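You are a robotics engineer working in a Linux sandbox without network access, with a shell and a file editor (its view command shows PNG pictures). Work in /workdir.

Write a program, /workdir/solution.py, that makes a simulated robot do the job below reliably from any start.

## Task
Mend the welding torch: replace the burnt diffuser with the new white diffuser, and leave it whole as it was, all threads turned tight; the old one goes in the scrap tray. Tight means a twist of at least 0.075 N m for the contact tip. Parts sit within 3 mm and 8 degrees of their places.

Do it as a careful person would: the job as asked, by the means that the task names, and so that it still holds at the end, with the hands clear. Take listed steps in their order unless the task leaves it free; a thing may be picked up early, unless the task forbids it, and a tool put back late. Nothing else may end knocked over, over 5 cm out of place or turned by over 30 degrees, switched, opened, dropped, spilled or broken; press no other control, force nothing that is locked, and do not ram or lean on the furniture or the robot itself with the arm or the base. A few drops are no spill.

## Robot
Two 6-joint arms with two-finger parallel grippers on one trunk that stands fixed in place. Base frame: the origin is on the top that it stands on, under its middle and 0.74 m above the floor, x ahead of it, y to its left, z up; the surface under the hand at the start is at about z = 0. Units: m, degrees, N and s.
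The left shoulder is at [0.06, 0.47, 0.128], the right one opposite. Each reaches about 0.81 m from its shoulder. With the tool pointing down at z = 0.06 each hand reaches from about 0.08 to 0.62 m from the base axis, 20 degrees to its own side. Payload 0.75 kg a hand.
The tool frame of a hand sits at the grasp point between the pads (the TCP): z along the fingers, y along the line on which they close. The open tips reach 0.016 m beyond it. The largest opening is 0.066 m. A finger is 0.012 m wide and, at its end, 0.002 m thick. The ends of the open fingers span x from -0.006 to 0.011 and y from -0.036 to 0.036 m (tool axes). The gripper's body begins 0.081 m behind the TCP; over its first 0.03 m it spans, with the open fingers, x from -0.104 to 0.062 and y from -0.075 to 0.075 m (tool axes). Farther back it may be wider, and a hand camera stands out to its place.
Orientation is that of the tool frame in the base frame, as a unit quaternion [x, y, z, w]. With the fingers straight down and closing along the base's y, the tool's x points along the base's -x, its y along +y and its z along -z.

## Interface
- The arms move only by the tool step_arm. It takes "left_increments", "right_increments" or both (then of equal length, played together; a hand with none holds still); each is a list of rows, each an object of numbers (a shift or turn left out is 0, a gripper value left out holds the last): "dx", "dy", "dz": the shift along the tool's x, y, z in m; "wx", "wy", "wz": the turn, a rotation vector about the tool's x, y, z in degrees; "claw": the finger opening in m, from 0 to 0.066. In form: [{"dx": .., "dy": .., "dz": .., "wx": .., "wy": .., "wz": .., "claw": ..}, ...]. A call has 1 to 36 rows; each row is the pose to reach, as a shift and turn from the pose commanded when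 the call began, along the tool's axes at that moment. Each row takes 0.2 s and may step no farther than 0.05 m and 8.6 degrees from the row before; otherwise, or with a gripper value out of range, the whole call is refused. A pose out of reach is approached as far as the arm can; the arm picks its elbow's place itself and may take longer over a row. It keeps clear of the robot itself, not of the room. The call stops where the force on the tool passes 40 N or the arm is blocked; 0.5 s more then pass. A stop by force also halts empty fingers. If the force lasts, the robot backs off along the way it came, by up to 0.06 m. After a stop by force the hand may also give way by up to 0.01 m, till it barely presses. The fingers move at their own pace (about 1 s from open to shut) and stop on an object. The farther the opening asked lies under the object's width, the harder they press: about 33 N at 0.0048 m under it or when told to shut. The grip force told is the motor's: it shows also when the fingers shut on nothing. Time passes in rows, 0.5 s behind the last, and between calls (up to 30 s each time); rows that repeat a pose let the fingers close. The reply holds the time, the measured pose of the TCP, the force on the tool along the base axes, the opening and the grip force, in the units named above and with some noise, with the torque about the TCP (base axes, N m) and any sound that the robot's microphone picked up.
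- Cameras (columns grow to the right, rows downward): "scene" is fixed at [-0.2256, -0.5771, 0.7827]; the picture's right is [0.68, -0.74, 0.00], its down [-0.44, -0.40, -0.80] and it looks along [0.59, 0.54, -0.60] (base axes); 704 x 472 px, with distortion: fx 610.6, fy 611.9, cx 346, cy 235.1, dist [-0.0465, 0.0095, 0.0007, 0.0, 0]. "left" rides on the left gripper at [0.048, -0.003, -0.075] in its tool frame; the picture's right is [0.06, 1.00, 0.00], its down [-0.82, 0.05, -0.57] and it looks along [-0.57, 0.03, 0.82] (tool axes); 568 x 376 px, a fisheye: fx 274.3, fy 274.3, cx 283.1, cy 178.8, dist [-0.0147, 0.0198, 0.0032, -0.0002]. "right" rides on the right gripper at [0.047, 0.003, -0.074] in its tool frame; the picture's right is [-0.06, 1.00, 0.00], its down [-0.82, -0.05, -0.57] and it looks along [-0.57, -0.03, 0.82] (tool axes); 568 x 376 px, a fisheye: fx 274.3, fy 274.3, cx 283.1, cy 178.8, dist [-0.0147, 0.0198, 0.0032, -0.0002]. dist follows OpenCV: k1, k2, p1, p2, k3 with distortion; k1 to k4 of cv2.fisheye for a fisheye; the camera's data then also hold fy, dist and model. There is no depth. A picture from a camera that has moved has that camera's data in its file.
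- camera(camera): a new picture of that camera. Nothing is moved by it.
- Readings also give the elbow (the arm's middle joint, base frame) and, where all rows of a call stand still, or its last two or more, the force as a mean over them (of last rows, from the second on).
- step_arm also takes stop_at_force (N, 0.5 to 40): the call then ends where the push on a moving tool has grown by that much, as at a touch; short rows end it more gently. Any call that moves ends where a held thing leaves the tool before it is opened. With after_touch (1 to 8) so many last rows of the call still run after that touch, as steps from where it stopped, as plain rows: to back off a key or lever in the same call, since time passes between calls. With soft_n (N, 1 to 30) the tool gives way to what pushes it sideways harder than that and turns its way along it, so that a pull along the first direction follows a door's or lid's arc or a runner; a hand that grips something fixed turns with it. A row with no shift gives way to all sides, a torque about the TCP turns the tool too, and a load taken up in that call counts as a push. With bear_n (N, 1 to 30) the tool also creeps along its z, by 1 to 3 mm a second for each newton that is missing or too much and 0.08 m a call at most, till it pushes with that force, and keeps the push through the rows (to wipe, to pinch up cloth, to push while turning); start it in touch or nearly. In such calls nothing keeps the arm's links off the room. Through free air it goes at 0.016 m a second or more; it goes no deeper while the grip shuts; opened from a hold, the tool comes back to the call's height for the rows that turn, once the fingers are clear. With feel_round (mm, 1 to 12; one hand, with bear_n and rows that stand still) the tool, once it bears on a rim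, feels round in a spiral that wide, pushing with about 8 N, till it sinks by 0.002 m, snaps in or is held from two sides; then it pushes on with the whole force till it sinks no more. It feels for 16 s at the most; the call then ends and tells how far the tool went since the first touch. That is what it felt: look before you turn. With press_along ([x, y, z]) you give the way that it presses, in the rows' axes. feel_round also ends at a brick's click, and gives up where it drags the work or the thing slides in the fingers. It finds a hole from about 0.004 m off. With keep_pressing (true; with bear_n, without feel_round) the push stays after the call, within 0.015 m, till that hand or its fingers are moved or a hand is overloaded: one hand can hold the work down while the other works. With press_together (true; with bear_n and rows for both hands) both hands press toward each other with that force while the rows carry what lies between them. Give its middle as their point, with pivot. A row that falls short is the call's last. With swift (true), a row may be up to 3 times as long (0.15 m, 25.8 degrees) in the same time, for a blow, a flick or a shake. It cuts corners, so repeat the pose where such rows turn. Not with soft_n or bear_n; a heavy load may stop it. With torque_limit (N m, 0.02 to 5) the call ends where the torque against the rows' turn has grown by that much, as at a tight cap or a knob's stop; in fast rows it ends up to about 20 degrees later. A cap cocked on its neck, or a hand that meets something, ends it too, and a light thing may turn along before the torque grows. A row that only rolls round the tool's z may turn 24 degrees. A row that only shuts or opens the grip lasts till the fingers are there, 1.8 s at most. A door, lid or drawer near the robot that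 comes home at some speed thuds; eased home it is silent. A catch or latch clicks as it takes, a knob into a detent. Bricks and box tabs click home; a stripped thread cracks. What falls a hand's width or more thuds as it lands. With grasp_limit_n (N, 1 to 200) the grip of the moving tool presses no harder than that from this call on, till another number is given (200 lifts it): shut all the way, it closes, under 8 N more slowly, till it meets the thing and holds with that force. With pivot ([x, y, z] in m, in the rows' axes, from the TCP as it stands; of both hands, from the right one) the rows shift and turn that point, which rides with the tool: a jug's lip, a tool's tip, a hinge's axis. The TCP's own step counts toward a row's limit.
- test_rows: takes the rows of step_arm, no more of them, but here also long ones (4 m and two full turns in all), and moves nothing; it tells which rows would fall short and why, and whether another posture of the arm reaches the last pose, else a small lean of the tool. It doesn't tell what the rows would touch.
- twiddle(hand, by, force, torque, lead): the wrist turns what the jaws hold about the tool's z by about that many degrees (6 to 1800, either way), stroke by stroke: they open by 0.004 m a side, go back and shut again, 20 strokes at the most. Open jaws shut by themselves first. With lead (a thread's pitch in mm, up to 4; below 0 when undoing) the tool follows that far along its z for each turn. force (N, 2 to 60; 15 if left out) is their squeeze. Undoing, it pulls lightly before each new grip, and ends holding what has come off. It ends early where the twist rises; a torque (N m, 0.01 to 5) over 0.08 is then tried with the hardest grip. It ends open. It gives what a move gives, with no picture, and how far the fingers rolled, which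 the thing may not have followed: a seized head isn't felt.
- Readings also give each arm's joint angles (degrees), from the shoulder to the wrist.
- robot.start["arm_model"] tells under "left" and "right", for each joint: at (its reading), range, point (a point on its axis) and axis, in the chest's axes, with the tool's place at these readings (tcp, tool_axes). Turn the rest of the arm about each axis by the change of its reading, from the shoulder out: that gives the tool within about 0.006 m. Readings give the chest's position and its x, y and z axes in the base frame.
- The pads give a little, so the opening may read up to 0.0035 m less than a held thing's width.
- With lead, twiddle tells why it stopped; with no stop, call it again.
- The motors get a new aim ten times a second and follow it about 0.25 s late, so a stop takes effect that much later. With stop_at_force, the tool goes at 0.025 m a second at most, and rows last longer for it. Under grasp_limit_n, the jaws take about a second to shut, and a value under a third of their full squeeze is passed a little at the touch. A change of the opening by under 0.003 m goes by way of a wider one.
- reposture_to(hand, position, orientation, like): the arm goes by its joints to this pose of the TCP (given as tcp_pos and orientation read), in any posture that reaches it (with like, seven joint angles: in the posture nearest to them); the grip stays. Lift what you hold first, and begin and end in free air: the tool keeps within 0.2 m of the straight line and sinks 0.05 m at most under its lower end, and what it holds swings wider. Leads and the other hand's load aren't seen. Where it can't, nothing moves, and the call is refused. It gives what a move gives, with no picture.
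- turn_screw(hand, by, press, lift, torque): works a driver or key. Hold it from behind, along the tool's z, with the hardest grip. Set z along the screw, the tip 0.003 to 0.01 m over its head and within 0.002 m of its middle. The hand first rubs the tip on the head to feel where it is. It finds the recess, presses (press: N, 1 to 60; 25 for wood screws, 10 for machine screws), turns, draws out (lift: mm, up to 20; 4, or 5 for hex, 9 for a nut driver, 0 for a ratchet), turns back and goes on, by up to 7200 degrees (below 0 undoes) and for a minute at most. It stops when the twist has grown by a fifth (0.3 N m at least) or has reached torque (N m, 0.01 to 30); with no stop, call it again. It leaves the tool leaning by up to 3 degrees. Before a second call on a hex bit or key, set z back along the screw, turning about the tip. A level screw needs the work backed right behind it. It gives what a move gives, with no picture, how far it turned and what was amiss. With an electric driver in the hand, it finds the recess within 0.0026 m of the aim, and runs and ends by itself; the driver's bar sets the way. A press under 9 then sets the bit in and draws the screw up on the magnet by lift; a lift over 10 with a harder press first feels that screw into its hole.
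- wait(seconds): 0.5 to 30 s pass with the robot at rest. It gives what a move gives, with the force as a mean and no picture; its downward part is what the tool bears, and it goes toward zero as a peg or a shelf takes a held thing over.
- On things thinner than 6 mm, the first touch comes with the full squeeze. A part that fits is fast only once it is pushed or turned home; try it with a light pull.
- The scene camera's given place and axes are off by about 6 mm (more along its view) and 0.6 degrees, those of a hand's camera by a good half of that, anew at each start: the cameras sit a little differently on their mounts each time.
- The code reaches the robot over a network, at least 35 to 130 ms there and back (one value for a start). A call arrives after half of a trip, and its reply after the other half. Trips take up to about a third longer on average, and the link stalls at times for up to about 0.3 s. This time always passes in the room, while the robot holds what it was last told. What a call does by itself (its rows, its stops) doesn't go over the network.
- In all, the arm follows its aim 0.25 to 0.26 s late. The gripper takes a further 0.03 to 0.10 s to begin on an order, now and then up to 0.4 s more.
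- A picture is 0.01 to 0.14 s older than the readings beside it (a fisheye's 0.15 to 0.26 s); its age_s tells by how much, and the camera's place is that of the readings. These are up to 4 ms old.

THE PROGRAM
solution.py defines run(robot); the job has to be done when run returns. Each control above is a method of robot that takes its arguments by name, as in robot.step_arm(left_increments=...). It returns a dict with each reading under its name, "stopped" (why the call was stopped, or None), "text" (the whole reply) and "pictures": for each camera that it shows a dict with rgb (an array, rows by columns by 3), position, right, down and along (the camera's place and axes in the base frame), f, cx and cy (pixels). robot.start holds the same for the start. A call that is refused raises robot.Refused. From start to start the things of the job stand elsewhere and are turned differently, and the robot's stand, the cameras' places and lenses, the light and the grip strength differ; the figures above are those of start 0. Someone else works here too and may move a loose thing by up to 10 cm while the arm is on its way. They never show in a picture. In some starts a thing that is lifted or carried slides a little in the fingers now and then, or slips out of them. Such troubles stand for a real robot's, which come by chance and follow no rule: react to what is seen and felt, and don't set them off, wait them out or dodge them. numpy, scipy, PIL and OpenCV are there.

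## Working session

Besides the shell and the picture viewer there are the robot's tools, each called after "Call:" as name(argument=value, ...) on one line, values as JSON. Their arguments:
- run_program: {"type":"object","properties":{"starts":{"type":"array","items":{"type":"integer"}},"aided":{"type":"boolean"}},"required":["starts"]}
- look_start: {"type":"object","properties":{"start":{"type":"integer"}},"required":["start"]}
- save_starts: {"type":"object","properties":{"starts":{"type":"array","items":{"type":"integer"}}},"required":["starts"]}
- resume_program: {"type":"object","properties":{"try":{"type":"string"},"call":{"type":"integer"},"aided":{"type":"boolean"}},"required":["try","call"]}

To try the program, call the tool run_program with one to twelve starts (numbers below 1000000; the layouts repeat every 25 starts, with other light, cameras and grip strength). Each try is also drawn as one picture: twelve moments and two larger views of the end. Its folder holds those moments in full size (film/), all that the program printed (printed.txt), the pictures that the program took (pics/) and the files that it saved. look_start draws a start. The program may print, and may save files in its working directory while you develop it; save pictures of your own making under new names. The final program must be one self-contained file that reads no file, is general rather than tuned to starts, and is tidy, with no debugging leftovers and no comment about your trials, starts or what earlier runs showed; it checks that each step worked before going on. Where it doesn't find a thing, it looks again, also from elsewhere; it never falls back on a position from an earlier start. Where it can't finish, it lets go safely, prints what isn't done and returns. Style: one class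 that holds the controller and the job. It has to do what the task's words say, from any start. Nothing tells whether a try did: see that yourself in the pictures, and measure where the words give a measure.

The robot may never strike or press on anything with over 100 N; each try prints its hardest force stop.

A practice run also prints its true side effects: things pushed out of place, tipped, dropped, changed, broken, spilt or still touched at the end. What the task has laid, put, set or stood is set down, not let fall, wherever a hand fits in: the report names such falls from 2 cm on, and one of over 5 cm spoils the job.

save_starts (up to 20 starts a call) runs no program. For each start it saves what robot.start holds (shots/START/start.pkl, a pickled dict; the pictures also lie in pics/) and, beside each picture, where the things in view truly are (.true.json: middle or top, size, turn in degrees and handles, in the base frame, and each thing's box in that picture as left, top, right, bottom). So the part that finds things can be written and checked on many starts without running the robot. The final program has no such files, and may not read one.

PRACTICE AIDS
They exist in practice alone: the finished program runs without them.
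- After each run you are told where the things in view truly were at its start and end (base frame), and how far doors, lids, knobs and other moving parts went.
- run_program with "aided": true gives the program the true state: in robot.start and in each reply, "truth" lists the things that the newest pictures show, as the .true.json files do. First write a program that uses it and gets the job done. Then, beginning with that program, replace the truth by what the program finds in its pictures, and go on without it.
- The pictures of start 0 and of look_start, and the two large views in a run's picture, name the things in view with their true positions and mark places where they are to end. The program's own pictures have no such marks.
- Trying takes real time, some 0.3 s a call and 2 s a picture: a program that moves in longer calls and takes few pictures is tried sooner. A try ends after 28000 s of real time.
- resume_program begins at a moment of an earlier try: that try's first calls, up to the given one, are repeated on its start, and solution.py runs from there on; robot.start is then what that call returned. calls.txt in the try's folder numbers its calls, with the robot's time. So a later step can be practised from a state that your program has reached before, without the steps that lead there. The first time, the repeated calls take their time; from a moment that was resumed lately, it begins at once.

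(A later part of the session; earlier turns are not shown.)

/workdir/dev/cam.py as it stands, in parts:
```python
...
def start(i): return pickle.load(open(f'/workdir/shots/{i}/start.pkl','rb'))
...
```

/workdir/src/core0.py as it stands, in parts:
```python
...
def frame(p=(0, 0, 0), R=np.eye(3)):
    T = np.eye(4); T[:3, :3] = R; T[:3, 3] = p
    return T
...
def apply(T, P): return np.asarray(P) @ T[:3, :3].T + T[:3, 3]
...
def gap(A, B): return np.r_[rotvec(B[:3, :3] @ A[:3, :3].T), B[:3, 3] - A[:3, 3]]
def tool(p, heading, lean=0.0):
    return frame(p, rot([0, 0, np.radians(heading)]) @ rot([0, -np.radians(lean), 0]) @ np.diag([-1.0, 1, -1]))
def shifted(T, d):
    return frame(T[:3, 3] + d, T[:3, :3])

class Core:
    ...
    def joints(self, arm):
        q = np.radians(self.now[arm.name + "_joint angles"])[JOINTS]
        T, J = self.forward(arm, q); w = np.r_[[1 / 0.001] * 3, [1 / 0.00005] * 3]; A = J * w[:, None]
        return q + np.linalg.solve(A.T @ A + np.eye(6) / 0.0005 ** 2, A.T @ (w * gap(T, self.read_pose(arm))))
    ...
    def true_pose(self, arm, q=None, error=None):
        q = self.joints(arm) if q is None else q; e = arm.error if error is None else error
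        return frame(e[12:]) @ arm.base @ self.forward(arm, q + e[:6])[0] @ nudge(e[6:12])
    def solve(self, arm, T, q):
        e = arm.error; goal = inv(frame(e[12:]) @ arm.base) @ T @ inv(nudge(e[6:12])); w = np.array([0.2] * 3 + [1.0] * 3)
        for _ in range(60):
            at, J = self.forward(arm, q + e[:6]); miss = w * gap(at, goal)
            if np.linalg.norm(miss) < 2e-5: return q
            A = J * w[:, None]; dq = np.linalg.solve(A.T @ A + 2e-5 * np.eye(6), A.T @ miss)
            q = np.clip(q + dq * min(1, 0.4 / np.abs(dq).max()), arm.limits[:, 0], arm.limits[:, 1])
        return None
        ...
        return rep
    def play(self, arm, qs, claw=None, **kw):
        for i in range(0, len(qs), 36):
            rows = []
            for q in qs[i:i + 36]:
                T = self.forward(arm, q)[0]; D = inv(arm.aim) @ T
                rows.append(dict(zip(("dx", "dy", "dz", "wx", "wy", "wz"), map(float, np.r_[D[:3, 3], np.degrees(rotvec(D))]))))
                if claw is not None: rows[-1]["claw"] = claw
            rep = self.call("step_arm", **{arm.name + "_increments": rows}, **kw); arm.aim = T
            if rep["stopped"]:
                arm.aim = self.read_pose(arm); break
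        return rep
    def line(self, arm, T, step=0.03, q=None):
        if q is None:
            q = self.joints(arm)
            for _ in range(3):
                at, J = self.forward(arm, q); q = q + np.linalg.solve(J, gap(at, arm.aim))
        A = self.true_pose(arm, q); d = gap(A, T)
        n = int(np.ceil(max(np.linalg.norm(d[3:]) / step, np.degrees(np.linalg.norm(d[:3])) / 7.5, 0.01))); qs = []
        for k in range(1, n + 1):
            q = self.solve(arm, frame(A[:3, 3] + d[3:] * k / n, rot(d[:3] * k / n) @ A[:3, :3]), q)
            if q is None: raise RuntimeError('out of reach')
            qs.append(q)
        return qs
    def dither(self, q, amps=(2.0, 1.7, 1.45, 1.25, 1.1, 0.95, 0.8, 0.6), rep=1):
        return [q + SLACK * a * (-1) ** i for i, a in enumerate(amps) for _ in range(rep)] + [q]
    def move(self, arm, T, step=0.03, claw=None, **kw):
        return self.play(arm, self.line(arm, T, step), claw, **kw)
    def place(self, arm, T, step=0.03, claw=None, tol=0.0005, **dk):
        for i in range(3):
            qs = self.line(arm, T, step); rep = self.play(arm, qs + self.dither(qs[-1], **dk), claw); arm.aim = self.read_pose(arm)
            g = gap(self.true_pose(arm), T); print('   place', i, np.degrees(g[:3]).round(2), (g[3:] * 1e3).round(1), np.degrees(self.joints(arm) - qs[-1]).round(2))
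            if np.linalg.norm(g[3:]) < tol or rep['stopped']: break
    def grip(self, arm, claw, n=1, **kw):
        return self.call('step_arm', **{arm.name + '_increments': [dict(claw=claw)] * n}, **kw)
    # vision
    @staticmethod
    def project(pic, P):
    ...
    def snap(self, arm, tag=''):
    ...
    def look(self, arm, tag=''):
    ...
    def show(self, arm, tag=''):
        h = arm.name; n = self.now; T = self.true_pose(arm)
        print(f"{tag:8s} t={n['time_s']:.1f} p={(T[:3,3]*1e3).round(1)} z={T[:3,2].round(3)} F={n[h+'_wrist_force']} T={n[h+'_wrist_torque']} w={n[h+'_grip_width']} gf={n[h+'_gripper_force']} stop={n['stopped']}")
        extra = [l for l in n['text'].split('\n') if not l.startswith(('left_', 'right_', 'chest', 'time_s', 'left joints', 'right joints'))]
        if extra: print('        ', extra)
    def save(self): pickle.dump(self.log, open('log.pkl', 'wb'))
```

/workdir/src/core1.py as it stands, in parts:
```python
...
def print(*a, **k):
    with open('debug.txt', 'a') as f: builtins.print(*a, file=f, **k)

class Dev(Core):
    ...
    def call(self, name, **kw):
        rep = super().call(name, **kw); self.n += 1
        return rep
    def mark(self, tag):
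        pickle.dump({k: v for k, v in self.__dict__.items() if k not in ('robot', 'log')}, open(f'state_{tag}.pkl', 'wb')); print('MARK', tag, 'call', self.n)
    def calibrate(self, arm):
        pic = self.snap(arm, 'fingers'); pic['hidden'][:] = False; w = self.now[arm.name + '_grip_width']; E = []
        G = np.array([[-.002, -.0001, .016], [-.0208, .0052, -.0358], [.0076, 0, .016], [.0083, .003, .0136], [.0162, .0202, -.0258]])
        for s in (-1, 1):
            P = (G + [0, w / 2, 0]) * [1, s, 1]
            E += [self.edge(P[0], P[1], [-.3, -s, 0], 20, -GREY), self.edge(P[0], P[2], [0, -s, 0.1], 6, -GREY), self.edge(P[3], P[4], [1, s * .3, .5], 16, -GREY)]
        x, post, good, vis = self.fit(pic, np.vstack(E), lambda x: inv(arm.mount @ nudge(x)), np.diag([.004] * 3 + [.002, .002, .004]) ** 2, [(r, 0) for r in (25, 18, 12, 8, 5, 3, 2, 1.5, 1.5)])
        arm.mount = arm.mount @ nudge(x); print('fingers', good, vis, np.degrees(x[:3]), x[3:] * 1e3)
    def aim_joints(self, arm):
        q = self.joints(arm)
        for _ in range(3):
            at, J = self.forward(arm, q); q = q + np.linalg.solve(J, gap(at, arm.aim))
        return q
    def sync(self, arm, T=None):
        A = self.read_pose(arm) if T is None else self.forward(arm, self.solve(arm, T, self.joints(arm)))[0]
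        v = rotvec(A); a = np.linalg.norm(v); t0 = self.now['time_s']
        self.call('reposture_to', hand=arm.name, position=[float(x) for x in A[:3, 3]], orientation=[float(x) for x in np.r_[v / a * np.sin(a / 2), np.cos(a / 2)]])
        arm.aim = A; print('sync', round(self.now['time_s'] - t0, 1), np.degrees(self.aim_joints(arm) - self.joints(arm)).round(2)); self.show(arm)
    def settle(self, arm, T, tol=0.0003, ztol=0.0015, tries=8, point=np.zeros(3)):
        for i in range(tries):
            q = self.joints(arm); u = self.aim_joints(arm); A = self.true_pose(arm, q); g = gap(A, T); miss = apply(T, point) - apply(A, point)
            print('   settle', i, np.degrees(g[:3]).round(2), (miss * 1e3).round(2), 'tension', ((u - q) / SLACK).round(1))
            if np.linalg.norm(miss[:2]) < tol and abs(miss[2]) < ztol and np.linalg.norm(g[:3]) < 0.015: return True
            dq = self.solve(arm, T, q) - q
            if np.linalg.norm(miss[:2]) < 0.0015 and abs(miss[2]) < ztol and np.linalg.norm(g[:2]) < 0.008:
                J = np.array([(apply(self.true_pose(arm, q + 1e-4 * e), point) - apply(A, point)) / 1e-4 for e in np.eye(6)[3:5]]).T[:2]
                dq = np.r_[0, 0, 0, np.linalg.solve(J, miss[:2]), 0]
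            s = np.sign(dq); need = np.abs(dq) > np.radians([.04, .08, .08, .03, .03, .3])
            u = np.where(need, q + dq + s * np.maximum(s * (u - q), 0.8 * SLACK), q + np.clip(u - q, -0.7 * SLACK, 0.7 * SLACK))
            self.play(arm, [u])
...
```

```bash
cd /workdir
python3 - <<'E'
import re
s=open('src/core1.py').read()
i=s.index('    def settle(')
s=s[:i]+'''    def play(self, arm, qs, claw=None, **kw):
        q0 = self.joints(arm); u0 = self.aim_joints(arm); rep = super().play(arm, qs, claw, **kw)
        if not hasattr(arm, 'band'): arm.band = np.radians([[-.2, -2.0, -1.0, -.12, -.3, -.2], [.2, 0.0, 0.1, .12, .3, .2]])
        if not rep['stopped'] and not kw:
            q = self.joints(arm); t = qs[-1] - q; last = qs[-1] - (qs[-2] if len(qs) > 1 else u0); went = q - q0
            for j in range(6):
                if abs(went[j]) > np.radians(0.06) and went[j] * last[j] > 0 and abs(went[j]) < np.radians(8): arm.band[int(went[j] > 0), j] = t[j]
                arm.band[0, j] = min(arm.band[0, j], t[j]); arm.band[1, j] = max(arm.band[1, j], t[j])
        return rep
    def settle(self, arm, T, tol=0.0004, ztol=0.001, tries=8, point=np.zeros(3), atol=0.7):
        for i in range(tries + 1):
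            q = self.joints(arm); u = self.aim_joints(arm); A = self.true_pose(arm, q); g = gap(A, T); miss = apply(T, point) - apply(A, point)
            print('   settle', i, np.degrees(g[:3]).round(2), (miss * 1e3).round(2), 'tension', np.degrees(u - q).round(2), np.degrees(arm.band).round(2).ravel())
            straight = np.linalg.norm(g[:3]) < np.radians(atol)
            if np.linalg.norm(miss[:2]) < tol and abs(miss[2]) < ztol and (straight or i > 2): return True
            if i == tries: return False
            dq = self.solve(arm, T, q) - q
            if straight or i > 1:
                J = np.array([(apply(self.true_pose(arm, q + 1e-4 * e), point) - apply(A, point)) / 1e-4 for e in np.eye(6)[:3]]).T
                dq = np.r_[np.linalg.solve(J, miss), 0, 0, 0]
            need = np.abs(dq) > np.radians([.03, .06, .06, .05, .05, .3]); mid = arm.band.mean(0); half = (arm.band[1] - arm.band[0]) / 2
            u = np.where(need, q + dq * 0.9 + np.where(dq > 0, arm.band[1], arm.band[0]), q + np.clip(u - q, mid - 0.5 * half, mid + 0.5 * half))
            self.play(arm, [u])
    def place(self, arm, T, step=0.03, claw=None, **kw):
        self.move(arm, T, step, claw); return self.settle(arm, T, **kw)
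    def lift(self, arm, dz, step=0.01):
        A = self.true_pose(arm); T = shifted(A, [0, 0, dz]); q = self.joints(arm); qs = self.line(arm, T, step, q=q)
        return self.glide(arm, qs)
    def glide(self, arm, qs, claw=None, **kw):
        q = self.joints(arm); t = self.aim_joints(arm) - q; us = []; prev = q
        for p in qs:
            d = p - prev; prev = p; t = np.where(d > 2e-4, arm.band[1], np.where(d < -2e-4, arm.band[0], t)); us.append(p + t)
        return self.play(arm, us, claw, **kw)
    def go(self, arm, T, step=0.03, claw=None, **kw):
        return self.glide(arm, self.line(arm, T, step, q=self.joints(arm)), claw, **kw)
'''
open('src/core1.py','w').write(s)
E
cat > dev/e6.py <<'E'
def run(robot):
    d = Dev(robot)
    T = np.array([t for t in robot.start['truth'] if t['name'] == 'gas nozzle'][0]['centre']) * [1, 1, 0]
    for a in d.arms.values(): a.base = frame(-T)
    L, R = d.arms['left'], d.arms['right']
    def tr(tag):
        print('   truth', tag, [(t['name'], (np.array(t['centre']) - T).round(4).tolist(), t.get('tilt'), t.get('yaw')) for t in (d.now.get('truth') or []) if 'centre' in t and 'leaflet' not in t['name']])
    try:
        for a in (L, R): d.calibrate(a); d.sync(a)
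        d.move(L, tool([-0.05, 0.25, 0.28], 0))
        d.move(R, tool([-0.05, -0.12, 0.27], 30, 10)); d.look(R)
        d.move(R, tool([-0.04, -0.13, 0.2], 70, 25)); d.look(R)
        d.move(R, tool([-0.05, -0.2, 0.2], 70, 25))
        d.move(L, tool([-0.02, 0.10, 0.28], 0)); d.look(L)
        d.move(L, tool([-0.01, 0.03, 0.24], -60, 0)); d.look(L)
        d.place(L, tool([0, 0, 0.215], -60, 0)); d.look(L)
        d.go(L, tool([0, 0, 0.16], -60, 0), step=0.015); d.settle(L, tool([0, 0, 0.155], -60, 0)); d.show(L)
        d.grip(L, 0.0, 2); d.show(L, 'grip')
        for z in (0.165, 0.175, 0.19, 0.21, 0.23, 0.255):
            d.go(L, tool([0, 0, z], -60, 0), step=0.01); d.show(L, str(z))
            if d.now['stopped']: return
        d.settle(L, tool([0, 0, 0.255], -60, 0), tol=0.002, ztol=0.003); d.top = None; d.look(L, 'nozzle lifted'); tr('')
        d.mark('a')
        d.go(L, tool([-0.05, 0.26, 0.25], -60, 0)); d.place(L, tool([-0.05, 0.2605, 0.12], -60, 0)); d.look(L, 'over peg'); tr('')
        d.place(L, tool([-0.05, 0.2605, 0.09], -60, 0)); d.look(L, 'over peg'); tr('')
        d.settle(L, tool([-0.05, 0.2605, 0.085], -60, 0))
        for z in (0.078, 0.072, 0.066, 0.062):
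            d.go(L, tool([-0.05, 0.2605, z], -60, 0), step=0.004); d.show(L, str(z))
        d.grip(L, 0.05, 1); d.lift(L, 0.07, 0.02); d.look(L, 'parked'); tr('')
        d.go(L, tool([-0.05, 0.2, 0.25], -60, 0)); d.go(L, tool([0, 0, 0.25], -60, 0))
        d.place(L, tool([0, 0, 0.21], -60, 0)); d.look(L, 'over tip'); tr('')
        d.mark('b')
        d.go(L, tool([0, 0, 0.175], -60, 0), step=0.01, claw=0.03); d.settle(L, tool([0, 0, 0.167], -60, 0)); d.look(L, 'at tip')
        d.mark('c')
        for i in range(6):
            rep = d.call('twiddle', hand='left', by=-180, force=30, lead=-1.0); d.show(L, 'tw'); print(rep['text']); d.snap(L, 'tw'); tr('')
        d.mark('d')
    finally: d.save()
E
cat src/core0.py src/core1.py dev/e6.py > solution.py
```

```text
(no output)
```

Call:
run_program(starts=[20,6], aided=true)

```text
start 20: the program ran to its end; ended at 192 s after 90 calls; force stops 0; side effects: none; picture: runs/008_start20/film.png
truly, at the start (base frame, m): white diffuser middle [0.344, 0.162, 0.012], turned -3.0 degrees; contact tip middle [0.31, 0.05, 0.163], turned -90.0 degrees; gas nozzle middle [0.31, 0.05, 0.145], turned -90.0 degrees; torch scrap top [0.26, -0.19, 0.004], turned -90.0 degrees; torch leaflet middle [0.522, 0.129, 0.133], turned -96.0 degrees; scrap tray middle [0.26, -0.19, 0.015], turned -90.0 degrees
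truly, at the end (base frame, m): white diffuser middle [0.344, 0.162, 0.012], turned -3.0 degrees; contact tip middle [0.31, 0.05, 0.163], turned -15.0 degrees; gas nozzle middle [0.26, 0.311, 0.056], turned -90.0 degrees; burnt diffuser middle [0.31, 0.05, 0.137], turned -116.0 degrees; torch scrap top [0.26, -0.19, 0.004], turned -90.0 degrees; scrap tray middle [0.26, -0.19, 0.015], turned -90.0 degrees; torch leaflet middle [0.522, 0.129, 0.133], turned -96.0 degrees

start 6: the program ran to its end; ended at 243 s after 92 calls; force stops 0; side effects: none; picture: runs/008_start6/film.png
truly, at the start (base frame, m): white diffuser middle [0.35, 0.229, 0.012], turned -147.0 degrees; contact tip middle [0.31, 0.1, 0.163], turned -90.0 degrees; gas nozzle middle [0.31, 0.1, 0.145], turned -90.0 degrees; torch scrap top [0.26, -0.14, 0.004], turned -90.0 degrees; torch leaflet middle [0.547, 0.111, 0.133], turned -79.0 degrees
truly, at the end (base frame, m): white diffuser middle [0.35, 0.229, 0.012], turned -147.0 degrees; contact tip middle [0.31, 0.1, 0.165], turned 89.0 degrees; gas nozzle middle [0.261, 0.358, 0.056], turned -89.0 degrees; burnt diffuser middle [0.31, 0.1, 0.137], turned 75.0 degrees; torch scrap top [0.26, -0.14, 0.004], turned -90.0 degrees; scrap tray middle [0.26, -0.14, 0.015], turned -90.0 degrees; torch leaflet middle [0.547, 0.111, 0.133], turned -79.0 degrees
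```

```bash
cd /workdir; cut -c1-260 runs/008_start20/debug.txt | grep -v "^left_\|^right_\|^chest\|^time_s"; echo ======; cut -c1-260 runs/008_start6/debug.txt | grep -v "^left_\|^right_\|^chest\|^time_s" | tail -32
```

```text
fingers 72 84 [ 0.0292  0.0901 -0.0655] [ 0.3277 -3.4705  8.3199]
sync 0.9 [-0.05 -0.18  0.04  0.06  0.05  0.12]
         t=0.9 p=[ -1.5 124.3 334.6] z=[-0.01   0.008 -1.   ] F=[-0.7, 0.5, 1.6] T=[0.0, -0.04, 0.01] w=0.0661 gf=0.1 stop=None
fingers 78 84 [-0.0931  0.0323  0.3706] [-0.2315  2.0964  4.594 ]
sync 0.9 [ 0.02 -0.03  0.02 -0.03 -0.   -0.08]
         t=1.8 p=[  -9.5 -520.5  325.7] z=[-0.008 -0.003 -1.   ] F=[0.5, 0.3, 2.9] T=[0.04, -0.06, -0.03] w=0.0661 gf=0.2 stop=None
look 2  right 134/171 d [ 0.27 -0.35  2.36] [ 3.4 -1.6 -8.8] tcp [-0.059  -0.1239  0.2684]
look 3  right 124/183 d [-0.21  0.32  0.24] [-4.2 -1.2  2.6] tcp [-0.036  -0.1283  0.1824]
look 4  left 210/256 d [-0.47  1.03 -0.58] [ 5.9 -3.7  0.2] tcp [-0.0219  0.1096  0.2721]
look 5  left 113/155 d [-0.01  0.28 -0.07] [-1.7  2.5  1.7] tcp [-0.0087  0.0288  0.2341]
   settle 0 [-1.21 -0.5  -0.16] [-0.14 -2.34  6.86] tension [ 0.08 -0.4  -0.66  0.19 -0.23 -0.05] [-0.2  -2.   -0.66 -0.17 -0.23 -0.29  0.08 -0.4   0.41  0.19  0.38 -0.05]
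   settle 1 [-0.2  -0.13 -0.03] [-0.96  0.5   2.45] tension [ 0.14 -2.34 -0.44  0.17 -0.22 -0.02] [-0.2  -2.34 -0.44 -0.17 -0.22 -0.02  0.14 -0.4   0.41  0.17  0.38 -0.02]
   settle 2 [-0.41 -0.24 -0.05] [ 0.27 -0.34  4.15] tension [ 0.12 -2.44 -0.17  0.09  0.17 -0.11] [-0.2  -2.44 -0.44 -0.17 -0.22 -0.11  0.12 -0.4  -0.17  0.17  0.38 -0.02]
   settle 3 [-0.48 -0.4  -0.01] [ 1.16 -0.65  3.27] tension [ 0.01 -2.67 -0.61 -0.02 -0.12 -0.1 ] [-0.2  -2.67 -0.61 -0.17 -0.22 -0.11  0.12 -0.4  -0.17  0.17  0.38 -0.02]
   settle 4 [-0.06 -0.05 -0.03] [ 0.66 -0.53  0.04] tension [-0.26 -2.48 -0.87  0.07  0.02 -0.09] [-0.26 -2.48 -0.87 -0.17 -0.22 -0.11  0.12 -0.4  -0.17  0.17  0.38 -0.02]
   settle 5 [ 0.06  0.05 -0.  ] [-0.13 -0.42 -0.36] tension [-0.23 -0.29 -0.99  0.1   0.1   0.01] [-0.23 -2.48 -0.99 -0.17 -0.22 -0.11  0.12 -0.29 -0.17  0.17  0.38  0.01]
   settle 6 [ 0.17  0.1  -0.06] [-0.13  0.17 -0.27] tension [ 0.13 -0.23 -1.04  0.07  0.23 -0.11] [-0.23 -2.48 -1.04 -0.17 -0.22 -0.11  0.13 -0.23 -0.17  0.17  0.38  0.01]
look 6  left 112/155 d [ 0.09 -0.09  0.06] [-0.8  0.8  1.3] tcp [ 0.0001 -0.0017  0.2146]
   settle 0 [0.03 0.1  0.02] [-0.5   0.14 -6.32] tension [-0.22 -2.5   0.11  0.13 -0.4  -0.08] [-0.22 -2.5  -1.04  0.13 -0.4  -0.08  0.13 -0.23  0.11  0.17  0.38  0.01]
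   settle 1 [-0.42 -0.18 -0.04] [-0.22  0.15 -1.24] tension [ 0.14 -0.12  0.04  0.13 -0.04 -0.15] [-0.22 -2.5  -1.04  0.13 -0.4  -0.15  0.14 -0.12  0.04  0.17  0.38 -0.15]
   settle 2 [-0.62 -0.27  0.  ] [0.2  0.14 0.54] tension [-0.   -0.17  0.    0.16 -0.01 -0.16] [-0.22 -2.5  -1.04  0.13 -0.4  -0.16  0.14 -0.17  0.    0.17  0.38 -0.15]
         t=24.0 p=[ -0.2  -0.1 154.5] z=[-0.005  0.011 -1.   ] F=[1.1, -0.4, 2.5] T=[0.07, 0.07, 0.02] w=0.0661 gf=0.0 stop=None
grip     t=25.6 p=[ -0.7   0.2 152.2] z=[-0.008  0.017 -1.   ] F=[1.7, -2.9, 6.1] T=[0.01, 0.05, -0.05] w=0.0262 gf=33.0 stop=None
0.165    t=26.6 p=[ -0.3   0.6 157.1] z=[-0.012  0.015 -1.   ] F=[-1.8, 1.8, -16.8] T=[-0.24, -0.22, 0.03] w=0.0262 gf=33.3 stop=None
0.175    t=27.6 p=[ -0.   -0.3 180.8] z=[ 0.005 -0.006 -1.   ] F=[-0.5, 1.2, -6.4] T=[-0.17, -0.08, 0.01] w=0.0262 gf=33.1 stop=None
         ['heard: pop']
0.19     t=28.4 p=[ -0.2  -0.4 186.7] z=[ 0.     0.003 -1.   ] F=[-6.8, 10.2, -6.0] T=[-0.17, -0.06, -0.01] w=0.0262 gf=32.9 stop=None
0.21     t=29.6 p=[  0.3  -0.3 209.2] z=[-0.     0.002 -1.   ] F=[-7.2, 11.2, -7.3] T=[-0.22, -0.08, -0.01] w=0.0262 gf=33.1 stop=None
0.23     t=30.8 p=[  0.3   0.1 230.5] z=[-0.001 -0.006 -1.   ] F=[-7.0, 12.1, -8.1] T=[-0.12, -0.14, 0.01] w=0.0262 gf=32.9 stop=None
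0.255    t=32.0 p=[  0.4   0.6 254.5] z=[-0.003 -0.005 -1.   ] F=[-7.7, 12.6, -9.0] T=[-0.17, -0.07, 0.01] w=0.0262 gf=32.9 stop=None
   settle 0 [ 0.27 -0.19 -0.04] [-0.45 -0.58  0.54] tension [ 0.29  0.07 -1.86 -0.33  0.93 -0.14] [-0.1  -3.   -1.86 -0.33 -0.4  -0.14  0.29  0.07  0.   -0.01  0.93 -0.12]
look 7 nozzle lifted left 61/99 d [-0.01 -0.06  0.04] [-0.3  0.2  0.5] tcp [ 0.0004 -0.      0.2542]
   truth  [('white diffuser', [0.034, 0.112, 0.012], 0, -3.0), ('contact tip', [0.0, 0.0, 0.163], 0, -90.0), ('gas nozzle', [0.001, -0.002, 0.248], 1, -90.0), ('scrap tray', [-0.05, -0.24, 0.015], 0, -90.0)]
MARK a call 33
   settle 0 [-0.12 -0.02  0.09] [ 1.28  0.   -2.27] tension [-0.25  0.3   0.19  0.09 -0.58 -0.19] [-0.25 -3.   -1.86  0.02 -0.58 -0.19  0.29  0.3   0.19  0.09  0.93 -0.12]
   settle 1 [0.23 0.22 0.24] [-4.07  3.24 -3.53] tension [-0.12  0.13 -1.02 -0.06  0.02  0.31] [-0.12 -3.   -1.02 -0.06 -0.58 -0.19  0.29  0.13  0.19  0.09  0.93  0.31]
   settle 2 [0.68 0.77 0.18] [-0.33  0.43 -6.36] tension [-0.05 -1.65  0.17 -0.03  0.02  0.1 ] [-0.12 -1.65 -1.02 -0.06 -0.58 -0.19  0.29  0.13  0.17  0.09  0.93  0.31]
   settle 3 [-0.16 -0.28  0.19] [ 0.44 -0.06 -0.18] tension [-0.04  0.1   0.1  -0.03  0.03  0.1 ] [-0.12 -1.65 -1.02 -0.06 -0.58 -0.19  0.29  0.1   0.1   0.09  0.93  0.31]
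   settle 4 [-0.38 -0.4   0.27] [-0.18 -0.21  0.22] tension [-0.13 -0.05 -0.93  0.09 -0.1   0.18] [-0.13 -1.65 -0.93 -0.06 -0.58 -0.19  0.29 -0.05  0.1   0.09  0.93  0.31]
look 8 over peg left 31/49 d [-0.11  0.03 -0.07] [-0.4  0.9 -0.1] tcp [-0.0497  0.2598  0.1205]
   truth  [('white diffuser', [0.034, 0.112, 0.012], 0, -3.0), ('contact tip', [0.0, 0.0, 0.163], 0, -90.0), ('gas nozzle', [-0.049, 0.26, 0.117], 1, -90.0), ('burnt diffuser', [0.001, -0.001, 0.137], 0, -90.0), ('scrap tray', [-0.05, -0.24, 0.015], 0, -90.0)]
   settle 0 [-0.04 -0.06 -0.01] [ 0.55 -0.64 -1.36] tension [ 0.04  0.24  0.06 -0.   -0.38  0.03] [-0.13 -1.65 -0.93 -0.06 -0.38 -0.19  0.29  0.24  0.06  0.09  0.93  0.31]
   settle 1 [-0.36 -0.48  0.11] [-0.36  0.35  0.35] tension [ 0.29 -0.08 -0.71 -0.02 -0.19  0.12] [-0.13 -1.65 -0.71 -0.06 -0.38 -0.19  0.29 -0.08  0.06  0.09 -0.19  0.31]
   settle 2 [-0.3  -0.35  0.1 ] [-0.81  0.95 -0.49] tension [ 0.12 -1.78  0.29  0.01 -0.28  0.04] [-0.13 -1.78 -0.71 -0.06 -0.38 -0.19  0.29 -0.08  0.29  0.09 -0.19  0.31]
   settle 3 [-0.26 -0.26  0.13] [-0.34  0.39 -1.14] tension [-0.17 -1.62  0.37  0.04 -0.33  0.06] [-0.17 -1.62 -0.71 -0.06 -0.38 -0.19  0.29 -0.08  0.37  0.09 -0.19  0.31]
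   settle 4 [-0.42 -0.5   0.19] [ 1.09 -0.74  0.75] tension [-0.04  0.05  0.06  0.03 -0.2   0.14] [-0.17 -1.62 -0.71 -0.06 -0.38 -0.19  0.29  0.05  0.06  0.09 -0.19  0.31]
   settle 5 [-0.6  -0.59 -0.28] [ 1.15 -1.16  1.39] tension [-0.04 -0.02 -0.93  0.11 -0.28 -0.37] [-0.17 -1.62 -0.93 -0.06 -0.38 -0.37  0.29 -0.02  0.06  0.11 -0.19  0.31]
   settle 6 [-0.38 -0.24 -0.09] [-0.59  1.03 -0.39] tension [ 0.16 -0.49 -0.72  0.12 -0.25 -0.21] [-0.17 -1.62 -0.72 -0.06 -0.38 -0.37  0.16 -0.02  0.06  0.12 -0.19  0.31]
   settle 7 [-0.35 -0.23 -0.1 ] [-0.68  1.13 -0.48] tension [-0.25 -1.72  0.25  0.06 -0.25 -0.2 ] [-0.25 -1.72 -0.72 -0.06 -0.38 -0.37  0.16 -0.02  0.25  0.12 -0.19  0.31]
   settle 8 [-0.33 -0.16 -0.06] [-0.08  0.62 -0.67] tension [-0.35 -1.61  0.28  0.09 -0.23 -0.18] [-0.35 -1.61 -0.72 -0.06 -0.38 -0.37  0.16 -0.02  0.28  0.12 -0.19  0.31]
look 9 over peg left 23/41 d [-0.01  0.01 -0.03] [ 0.7  0.4 -0.1] tcp [-0.0492  0.2601  0.091 ]
   truth  [('white diffuser', [0.034, 0.112, 0.012], 0, -3.0), ('contact tip', [0.0, 0.0, 0.163], 0, -90.0), ('gas nozzle', [-0.049, 0.261, 0.087], 1, -90.0), ('scrap tray', [-0.05, -0.24, 0.015], 0, -90.0)]
   settle 0 [-0.32 -0.16 -0.09] [-0.81  0.44 -6.01] tension [-0.35 -1.61  0.28  0.09 -0.23 -0.18] [-0.35 -1.61 -0.72 -0.06 -0.38 -0.37  0.16 -0.02  0.28  0.12 -0.19  0.31]
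   settle 1 [-1.   -0.84  0.16] [ 0.43  0.02 -0.83] tension [ 0.01  0.23 -0.18  0.19 -0.05 -0.18] [-0.35 -1.61 -0.72  0.19 -0.05 -0.37  0.01  0.23  0.28  0.19 -0.05  0.31]
   settle 2 [-0.47 -0.47 -0.15] [ 0.73 -1.76 -0.41] tension [-0.18 -1.62  0.36  0.25 -0.65  0.01] [-0.18 -1.62 -0.72  0.19 -0.65 -0.37  0.01  0.23  0.36  0.25 -0.05  0.31]
   settle 3 [-0.25 -0.44 -0.24] [-0.05 -0.54  0.61] tension [ 0.21  0.35 -0.98  0.06 -0.11  0.02] [-0.18 -1.62 -0.98  0.06 -0.65 -0.37  0.21  0.35  0.36  0.25 -0.05  0.31]
   settle 4 [ 0.01 -0.41 -0.34] [-0.03  0.33 -0.51] tension [ 0.29 -1.57 -0.53 -0.11 -0.26  0.02] [-0.18 -1.57 -0.98 -0.11 -0.65 -0.37  0.29  0.35  0.36 -0.11 -0.05  0.31]
0.078    t=51.5 p=[-50.7 260.3  75.9] z=[-0.001  0.002 -1.   ] F=[1.4, 0.2, 2.5] T=[0.05, 0.21, 0.05] w=0.0262 gf=33.2 stop=None
0.072    t=52.4 p=[-49.8 261.   72.3] z=[-0.003  0.004 -1.   ] F=[1.1, -0.7, 2.7] T=[0.07, 0.19, 0.01] w=0.0262 gf=32.6 stop=None
0.066    t=53.4 p=[-49.8 260.7  66. ] z=[ 0.004 -0.002 -1.   ] F=[1.4, -0.6, 2.3] T=[0.15, 0.15, 0.0] w=0.0262 gf=33.0 stop=None
0.062    t=54.2 p=[-50.3 260.8  62.6] z=[ 0.003 -0.001 -1.   ] F=[1.5, -0.5, 2.2] T=[0.15, 0.16, 0.04] w=0.0262 gf=33.1 stop=None
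look 10 parked left 90/119 d [ 0.14  0.12 -0.18] [-0.  -0.9  0.4] tcp [-0.0496  0.2606  0.132 ]
   truth  [('white diffuser', [0.034, 0.112, 0.012], 0, -3.0), ('contact tip', [0.0, 0.0, 0.163], 0, -90.0), ('gas nozzle', [-0.05, 0.261, 0.056], 0, -90.0), ('burnt diffuser', [0.001, -0.001, 0.137], 0, -90.0), ('scrap tray', [-0.05, -0.24, 0.015], 0, -90.0)]
   settle 0 [-2.37 -1.37  0.2 ] [-0.63  2.81 22.1 ] tension [-0.12 -2.6   0.03  0.03 -0.18  0.08] [-0.13 -2.6  -1.49  0.03 -0.34  0.08  0.2   0.27  0.03  0.27  0.41  0.08]
   settle 1 [-0.29 -0.27 -0.06] [-0.86 -0.56  3.84] tension [ 0.04 -2.54 -0.77 -0.02 -0.1   0.08] [ 0.04 -2.54 -1.49 -0.02 -0.1   0.08  0.2   0.27  0.03 -0.02  0.41  0.08]
   settle 2 [ 0.83  0.49 -0.05] [-1.48  1.95 -4.07] tension [ 0.19 -2.55 -0.62  0.06  0.05 -0.02] [ 0.04 -2.55 -0.62 -0.02 -0.1  -0.02  0.19  0.27  0.03  0.06  0.41 -0.02]
   settle 3 [0.23 0.04 0.04] [ 0.24 -0.3  -0.33] tension [ 0.22 -2.39 -0.25 -0.05  0.16  0.06] [ 0.04 -2.39 -0.62 -0.05 -0.1   0.06  0.22  0.27 -0.25  0.06  0.41  0.06]
look 11 over tip left 74/93 d [-0.37 -0.2   0.17] [-1.2  1.5 -0.1] tcp [-0.0006 -0.0018  0.2115]
   truth  [('white diffuser', [0.034, 0.112, 0.012], 0, -3.0), ('contact tip', [0.0, 0.0, 0.163], 0, -90.0), ('gas nozzle', [-0.05, 0.261, 0.056], 0, -90.0), ('burnt diffuser', [0.001, -0.001, 0.137], 0, -90.0), ('scrap tray', [-0.05, -0.24, 0.015], 0, -90.0)]
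MARK b call 68
   settle 0 [0.11 0.07 0.18] [ 0.41  1.15 -8.6 ] tension [-0.07 -2.47 -0.01 -0.05 -0.13  0.13] [-0.07 -2.47 -0.62 -0.05 -0.13  0.06  0.22  0.27 -0.01  0.06  0.41  0.13]
   settle 1 [-1.05 -0.64 -0.09] [-0.3  -0.56  2.33] tension [ 0.01  0.1  -0.33 -0.04  0.19  0.02] [ 0.01 -2.47 -0.62 -0.05 -0.13  0.02  0.22  0.1  -0.33  0.06  0.41  0.13]
   settle 2 [-0.3  -0.1  -0.02] [-1.11 -0.26 -0.38] tension [ 0.31 -2.72  0.19  0.05 -0.59  0.15] [ 0.01 -2.72 -0.62 -0.05 -0.59  0.02  0.31  0.1   0.19  0.06  0.41  0.15]
   settle 3 [-0.29 -0.06  0.09] [0.49 0.56 0.39] tension [ 0.2  -1.96  0.04  0.06 -0.13  0.  ] [ 0.01 -2.72 -0.62 -0.05 -0.59  0.    0.2   0.1   0.04  0.06  0.41  0.15]
   settle 4 [-0.19  0.09  0.1 ] [ 0.48  0.34 -1.11] tension [-0.09 -2.6  -0.13  0.12 -0.14  0.04] [-0.09 -2.6  -0.62  0.12 -0.59  0.    0.2   0.1   0.04  0.12  0.41  0.15]
   settle 5 [-0.65 -0.17  0.14] [0.66 0.37 2.5 ] tension [-0.17 -0.23 -0.12  0.12 -0.25  0.06] [-0.17 -2.6  -0.62  0.12 -0.59  0.    0.2  -0.23  0.04  0.12  0.41  0.15]
   settle 6 [-0.46 -0.09 -0.04] [0.27 0.22 1.09] tension [-0.19 -2.68 -0.11  0.09 -0.22 -0.06] [-0.19 -2.68 -0.62  0.09 -0.59 -0.06  0.2  -0.23  0.04  0.12  0.41  0.15]
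   settle 7 [-0.62 -0.16 -0.15] [ 0.39 -0.87  0.5 ] tension [-0.19 -2.71 -0.15  0.12 -0.45 -0.08] [-0.19 -2.71 -0.62  0.09 -0.59 -0.08  0.2  -0.23  0.04  0.12  0.41 -0.08]
   settle 8 [-0.35  0.01 -0.14] [-0.1   0.1   0.09] tension [-0.11 -0.14 -0.79  0.12 -0.09 -0.08] [-0.19 -2.71 -0.79  0.09 -0.59 -0.08  0.2  -0.14  0.04  0.12  0.41 -0.08]
look 12 at tip left 24/84 d [ 0.07 -0.03  0.06] [-1.1 -0.5 -0. ] tcp [-0.0011 -0.0003  0.1666]
MARK c call 78
tw       t=94.9 p=[ -1.1  -0.7 166.5] z=[-0.007  0.012 -1.   ] F=[0.1, 0.4, 0.4] T=[0.01, 0.1, 0.0] w=0.0281 gf=0.1 stop=None
         ['fingers rolled: -180.0', 'strokes: 3']
fingers rolled: -180.0
strokes: 3
   truth  [('white diffuser', [0.034, 0.112, 0.012], 0, -3.0), ('contact tip', [0.0, 0.0, 0.163], 0, -90.0), ('gas nozzle', [-0.05, 0.261, 0.056], 0, -90.0), ('burnt diffuser', [0.0, 0.001, 0.137], 0, 96.0), ('scrap tray', [-0.05, -0.24, 0.015], 0, -90.0)]
tw       t=122.6 p=[ -1.1  -1.2 166.9] z=[-0.006  0.01  -1.   ] F=[0.0, 0.3, 0.0] T=[0.03, 0.04, 0.04] w=0.0483 gf=0.1 stop=None
         ['fingers rolled: -180.0', 'strokes: 3']
fingers rolled: -180.0
strokes: 3
   truth  [('white diffuser', [0.034, 0.112, 0.012], 0, -3.0), ('contact tip', [0.0, 0.0, 0.163], 0, -90.0), ('gas nozzle', [-0.05, 0.261, 0.056], 0, -90.0), ('burnt diffuser', [0.0, 0.0, 0.137], 0, -84.0), ('scrap tray', [-0.05, -0.24, 0.015], 0, -90.0)]
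tw       t=145.0 p=[ -1.3  -1.  167. ] z=[-0.005  0.011 -1.   ] F=[-0.3, 0.0, 0.9] T=[0.03, 0.07, -0.04] w=0.0281 gf=0.0 stop=None
         ['fingers rolled: -180.0', 'strokes: 3']
fingers rolled: -180.0
strokes: 3
   truth  [('white diffuser', [0.034, 0.112, 0.012], 0, -3.0), ('contact tip', [0.0, 0.0, 0.163], 0, -90.0), ('gas nozzle', [-0.05, 0.261, 0.056], 0, -90.0), ('burnt diffuser', [0.0, 0.001, 0.137], 0, 95.0), ('scrap tray', [-0.05, -0.24, 0.015], 0, -90.0)]
tw       t=186.5 p=[ -3.4   4.5 208.6] z=[ 0.001  0.006 -1.   ] F=[-3.6, 6.5, -4.8] T=[-0.2, -0.09, 0.02] w=0.0657 gf=0.0 stop=the force on the tool changed by as much as was asked; the commanded pose is now the measured one
         ['stopped: the force on the tool changed by as much as was asked; the commanded pose is now the measured one', 'fingers rolled: -150.0', 'strokes: 2']
stopped: the force on the tool changed by as much as was asked; the commanded pose is now the measured one
fingers rolled: -150.0
strokes: 2
   truth  [('white diffuser', [0.034, 0.112, 0.012], 0, -3.0), ('contact tip', [0.0, 0.0, 0.163], 0, -15.0), ('gas nozzle', [-0.05, 0.261, 0.056], 0, -90.0), ('burnt diffuser', [0.0, 0.0, 0.137], 0, -116.0), ('scrap tray', [-0.05, -0.24, 0.015], 0, -90.0)]
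tw       t=189.6 p=[ -3.5   4.1 209.3] z=[ 0.002  0.004 -1.   ] F=[0.1, -1.3, -2.1] T=[-0.04, 0.0, -0.01] w=0.0 gf=24.6 stop=the jaws are shut, and hold nothing
         ['fingers rolled: 0.0', 'strokes: 0', 'stopped: the jaws are shut, and hold nothing']
fingers rolled: 0.0
strokes: 0
stopped: the jaws are shut, and hold nothing
   truth  [('white diffuser', [0.034, 0.112, 0.012], 0, -3.0), ('contact tip', [0.0, 0.0, 0.163], 0, -15.0), ('gas nozzle', [-0.05, 0.261, 0.056], 0, -90.0), ('burnt diffuser', [0.0, 0.0, 0.137], 0, -116.0), ('scrap tray', [-0.05, -0.24, 0.015], 0, -90.0)]
tw       t=191.9 p=[ -3.7   4.1 209.7] z=[ 0.002  0.003 -1.   ] F=[0.2, 0.0, -1.3] T=[-0.07, 0.01, -0.02] w=0.0 gf=24.5 stop=the jaws are shut, and hold nothing
         ['fingers rolled: 0.0', 'strokes: 0', 'stopped: the jaws are shut, and hold nothing']
fingers rolled: 0.0
strokes: 0
stopped: the jaws are shut, and hold nothing
   truth  [('white diffuser', [0.034, 0.112, 0.012], 0, -3.0), ('contact tip', [0.0, 0.0, 0.163], 0, -15.0), ('gas nozzle', [-0.05, 0.261, 0.056], 0, -90.0), ('burnt diffuser', [0.0, 0.0, 0.137], 0, -116.0), ('scrap tray', [-0.05, -0.24, 0.015], 0, -90.0)]
MARK d call 90
======
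tw       t=116.1 p=[ -7.1   4.  159.1] z=[-0.    -0.017 -1.   ] F=[-0.3, 0.2, 0.1] T=[0.1, -0.03, -0.03] w=0.0186 gf=33.3 stop=the arm has no room for the strokes
         ['fingers rolled: -153.0', 'strokes: 5', 'stopped: the arm has no room for the strokes']
fingers rolled: -153.0
strokes: 5
stopped: the arm has no room for the strokes
   truth  [('white diffuser', [0.04, 0.129, 0.012], 0, -147.0), ('contact tip', [0.0, 0.0, 0.163], 0, 60.0), ('gas nozzle', [-0.049, 0.258, 0.056], 0, -89.0), ('burnt diffuser', [0.0, -0.001, 0.137], 0, -83.0), ('scrap tray', [-0.05, -0.24, 0.015], 0, -90.0)]
tw       t=134.7 p=[ -7.8   3.3 159.6] z=[-0.001 -0.015 -1.   ] F=[2.5, -3.7, 3.0] T=[0.23, 0.04, -0.04] w=0.0296 gf=0.0 stop=None
         ['fingers rolled: -180.0', 'strokes: 2']
fingers rolled: -180.0
strokes: 2
   truth  [('white diffuser', [0.04, 0.129, 0.012], 0, -147.0), ('contact tip', [0.0, 0.0, 0.163], 0, 95.0), ('gas nozzle', [-0.049, 0.258, 0.056], 0, -89.0), ('burnt diffuser', [-0.001, 0.0, 0.137], 0, 97.0), ('scrap tray', [-0.05, -0.24, 0.015], 0, -90.0)]
tw       t=161.8 p=[ -6.6   4.3 162.2] z=[ 0.002 -0.011 -1.   ] F=[1.0, -1.6, 1.6] T=[0.16, 0.17, -0.02] w=0.0296 gf=0.1 stop=None
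         ['fingers rolled: -180.0', 'strokes: 3']
fingers rolled: -180.0
strokes: 3
   truth  [('white diffuser', [0.04, 0.129, 0.012], 0, -147.0), ('contact tip', [0.0, 0.0, 0.163], 0, 96.0), ('gas nozzle', [-0.049, 0.258, 0.056], 0, -89.0), ('burnt diffuser', [0.0, -0.001, 0.137], 0, -83.0), ('scrap tray', [-0.05, -0.24, 0.015], 0, -90.0)]
tw       t=188.8 p=[ -6.4   3.9 163.7] z=[ 0.004 -0.011 -1.   ] F=[0.8, -2.7, 1.5] T=[0.13, 0.17, 0.01] w=0.0296 gf=0.1 stop=None
         ['fingers rolled: -180.0', 'strokes: 3']
fingers rolled: -180.0
strokes: 3
   truth  [('white diffuser', [0.04, 0.129, 0.012], 0, -147.0), ('contact tip', [0.0, 0.0, 0.163], 0, 96.0), ('gas nozzle', [-0.049, 0.258, 0.056], 0, -89.0), ('burnt diffuser', [0.0, 0.0, 0.137], 0, 96.0), ('scrap tray', [-0.05, -0.24, 0.015], 0, -90.0)]
tw       t=215.6 p=[ -7.2   4.1 164.5] z=[ 0.002 -0.009 -1.   ] F=[1.5, -3.0, 1.9] T=[0.17, 0.07, 0.0] w=0.028 gf=0.0 stop=None
         ['fingers rolled: -180.0', 'strokes: 3']
fingers rolled: -180.0
strokes: 3
   truth  [('white diffuser', [0.04, 0.129, 0.012], 0, -147.0), ('contact tip', [0.0, 0.0, 0.164], 0, -88.0), ('gas nozzle', [-0.049, 0.258, 0.056], 0, -89.0), ('burnt diffuser', [0.0, 0.0, 0.137], 0, -70.0), ('scrap tray', [-0.05, -0.24, 0.015], 0, -90.0)]
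tw       t=242.9 p=[ -6.9   4.2 165.1] z=[ 0.006 -0.005 -1.   ] F=[1.5, -1.9, 1.2] T=[0.16, 0.14, -0.04] w=0.028 gf=0.1 stop=None
         ['fingers rolled: -180.0', 'strokes: 3']
fingers rolled: -180.0
strokes: 3
   truth  [('white diffuser', [0.04, 0.129, 0.012], 0, -147.0), ('contact tip', [0.0, 0.0, 0.165], 0, 89.0), ('gas nozzle', [-0.049, 0.258, 0.056], 0, -89.0), ('burnt diffuser', [0.0, 0.0, 0.137], 0, 75.0), ('scrap tray', [-0.05, -0.24, 0.015], 0, -90.0)]
MARK d call 92
```

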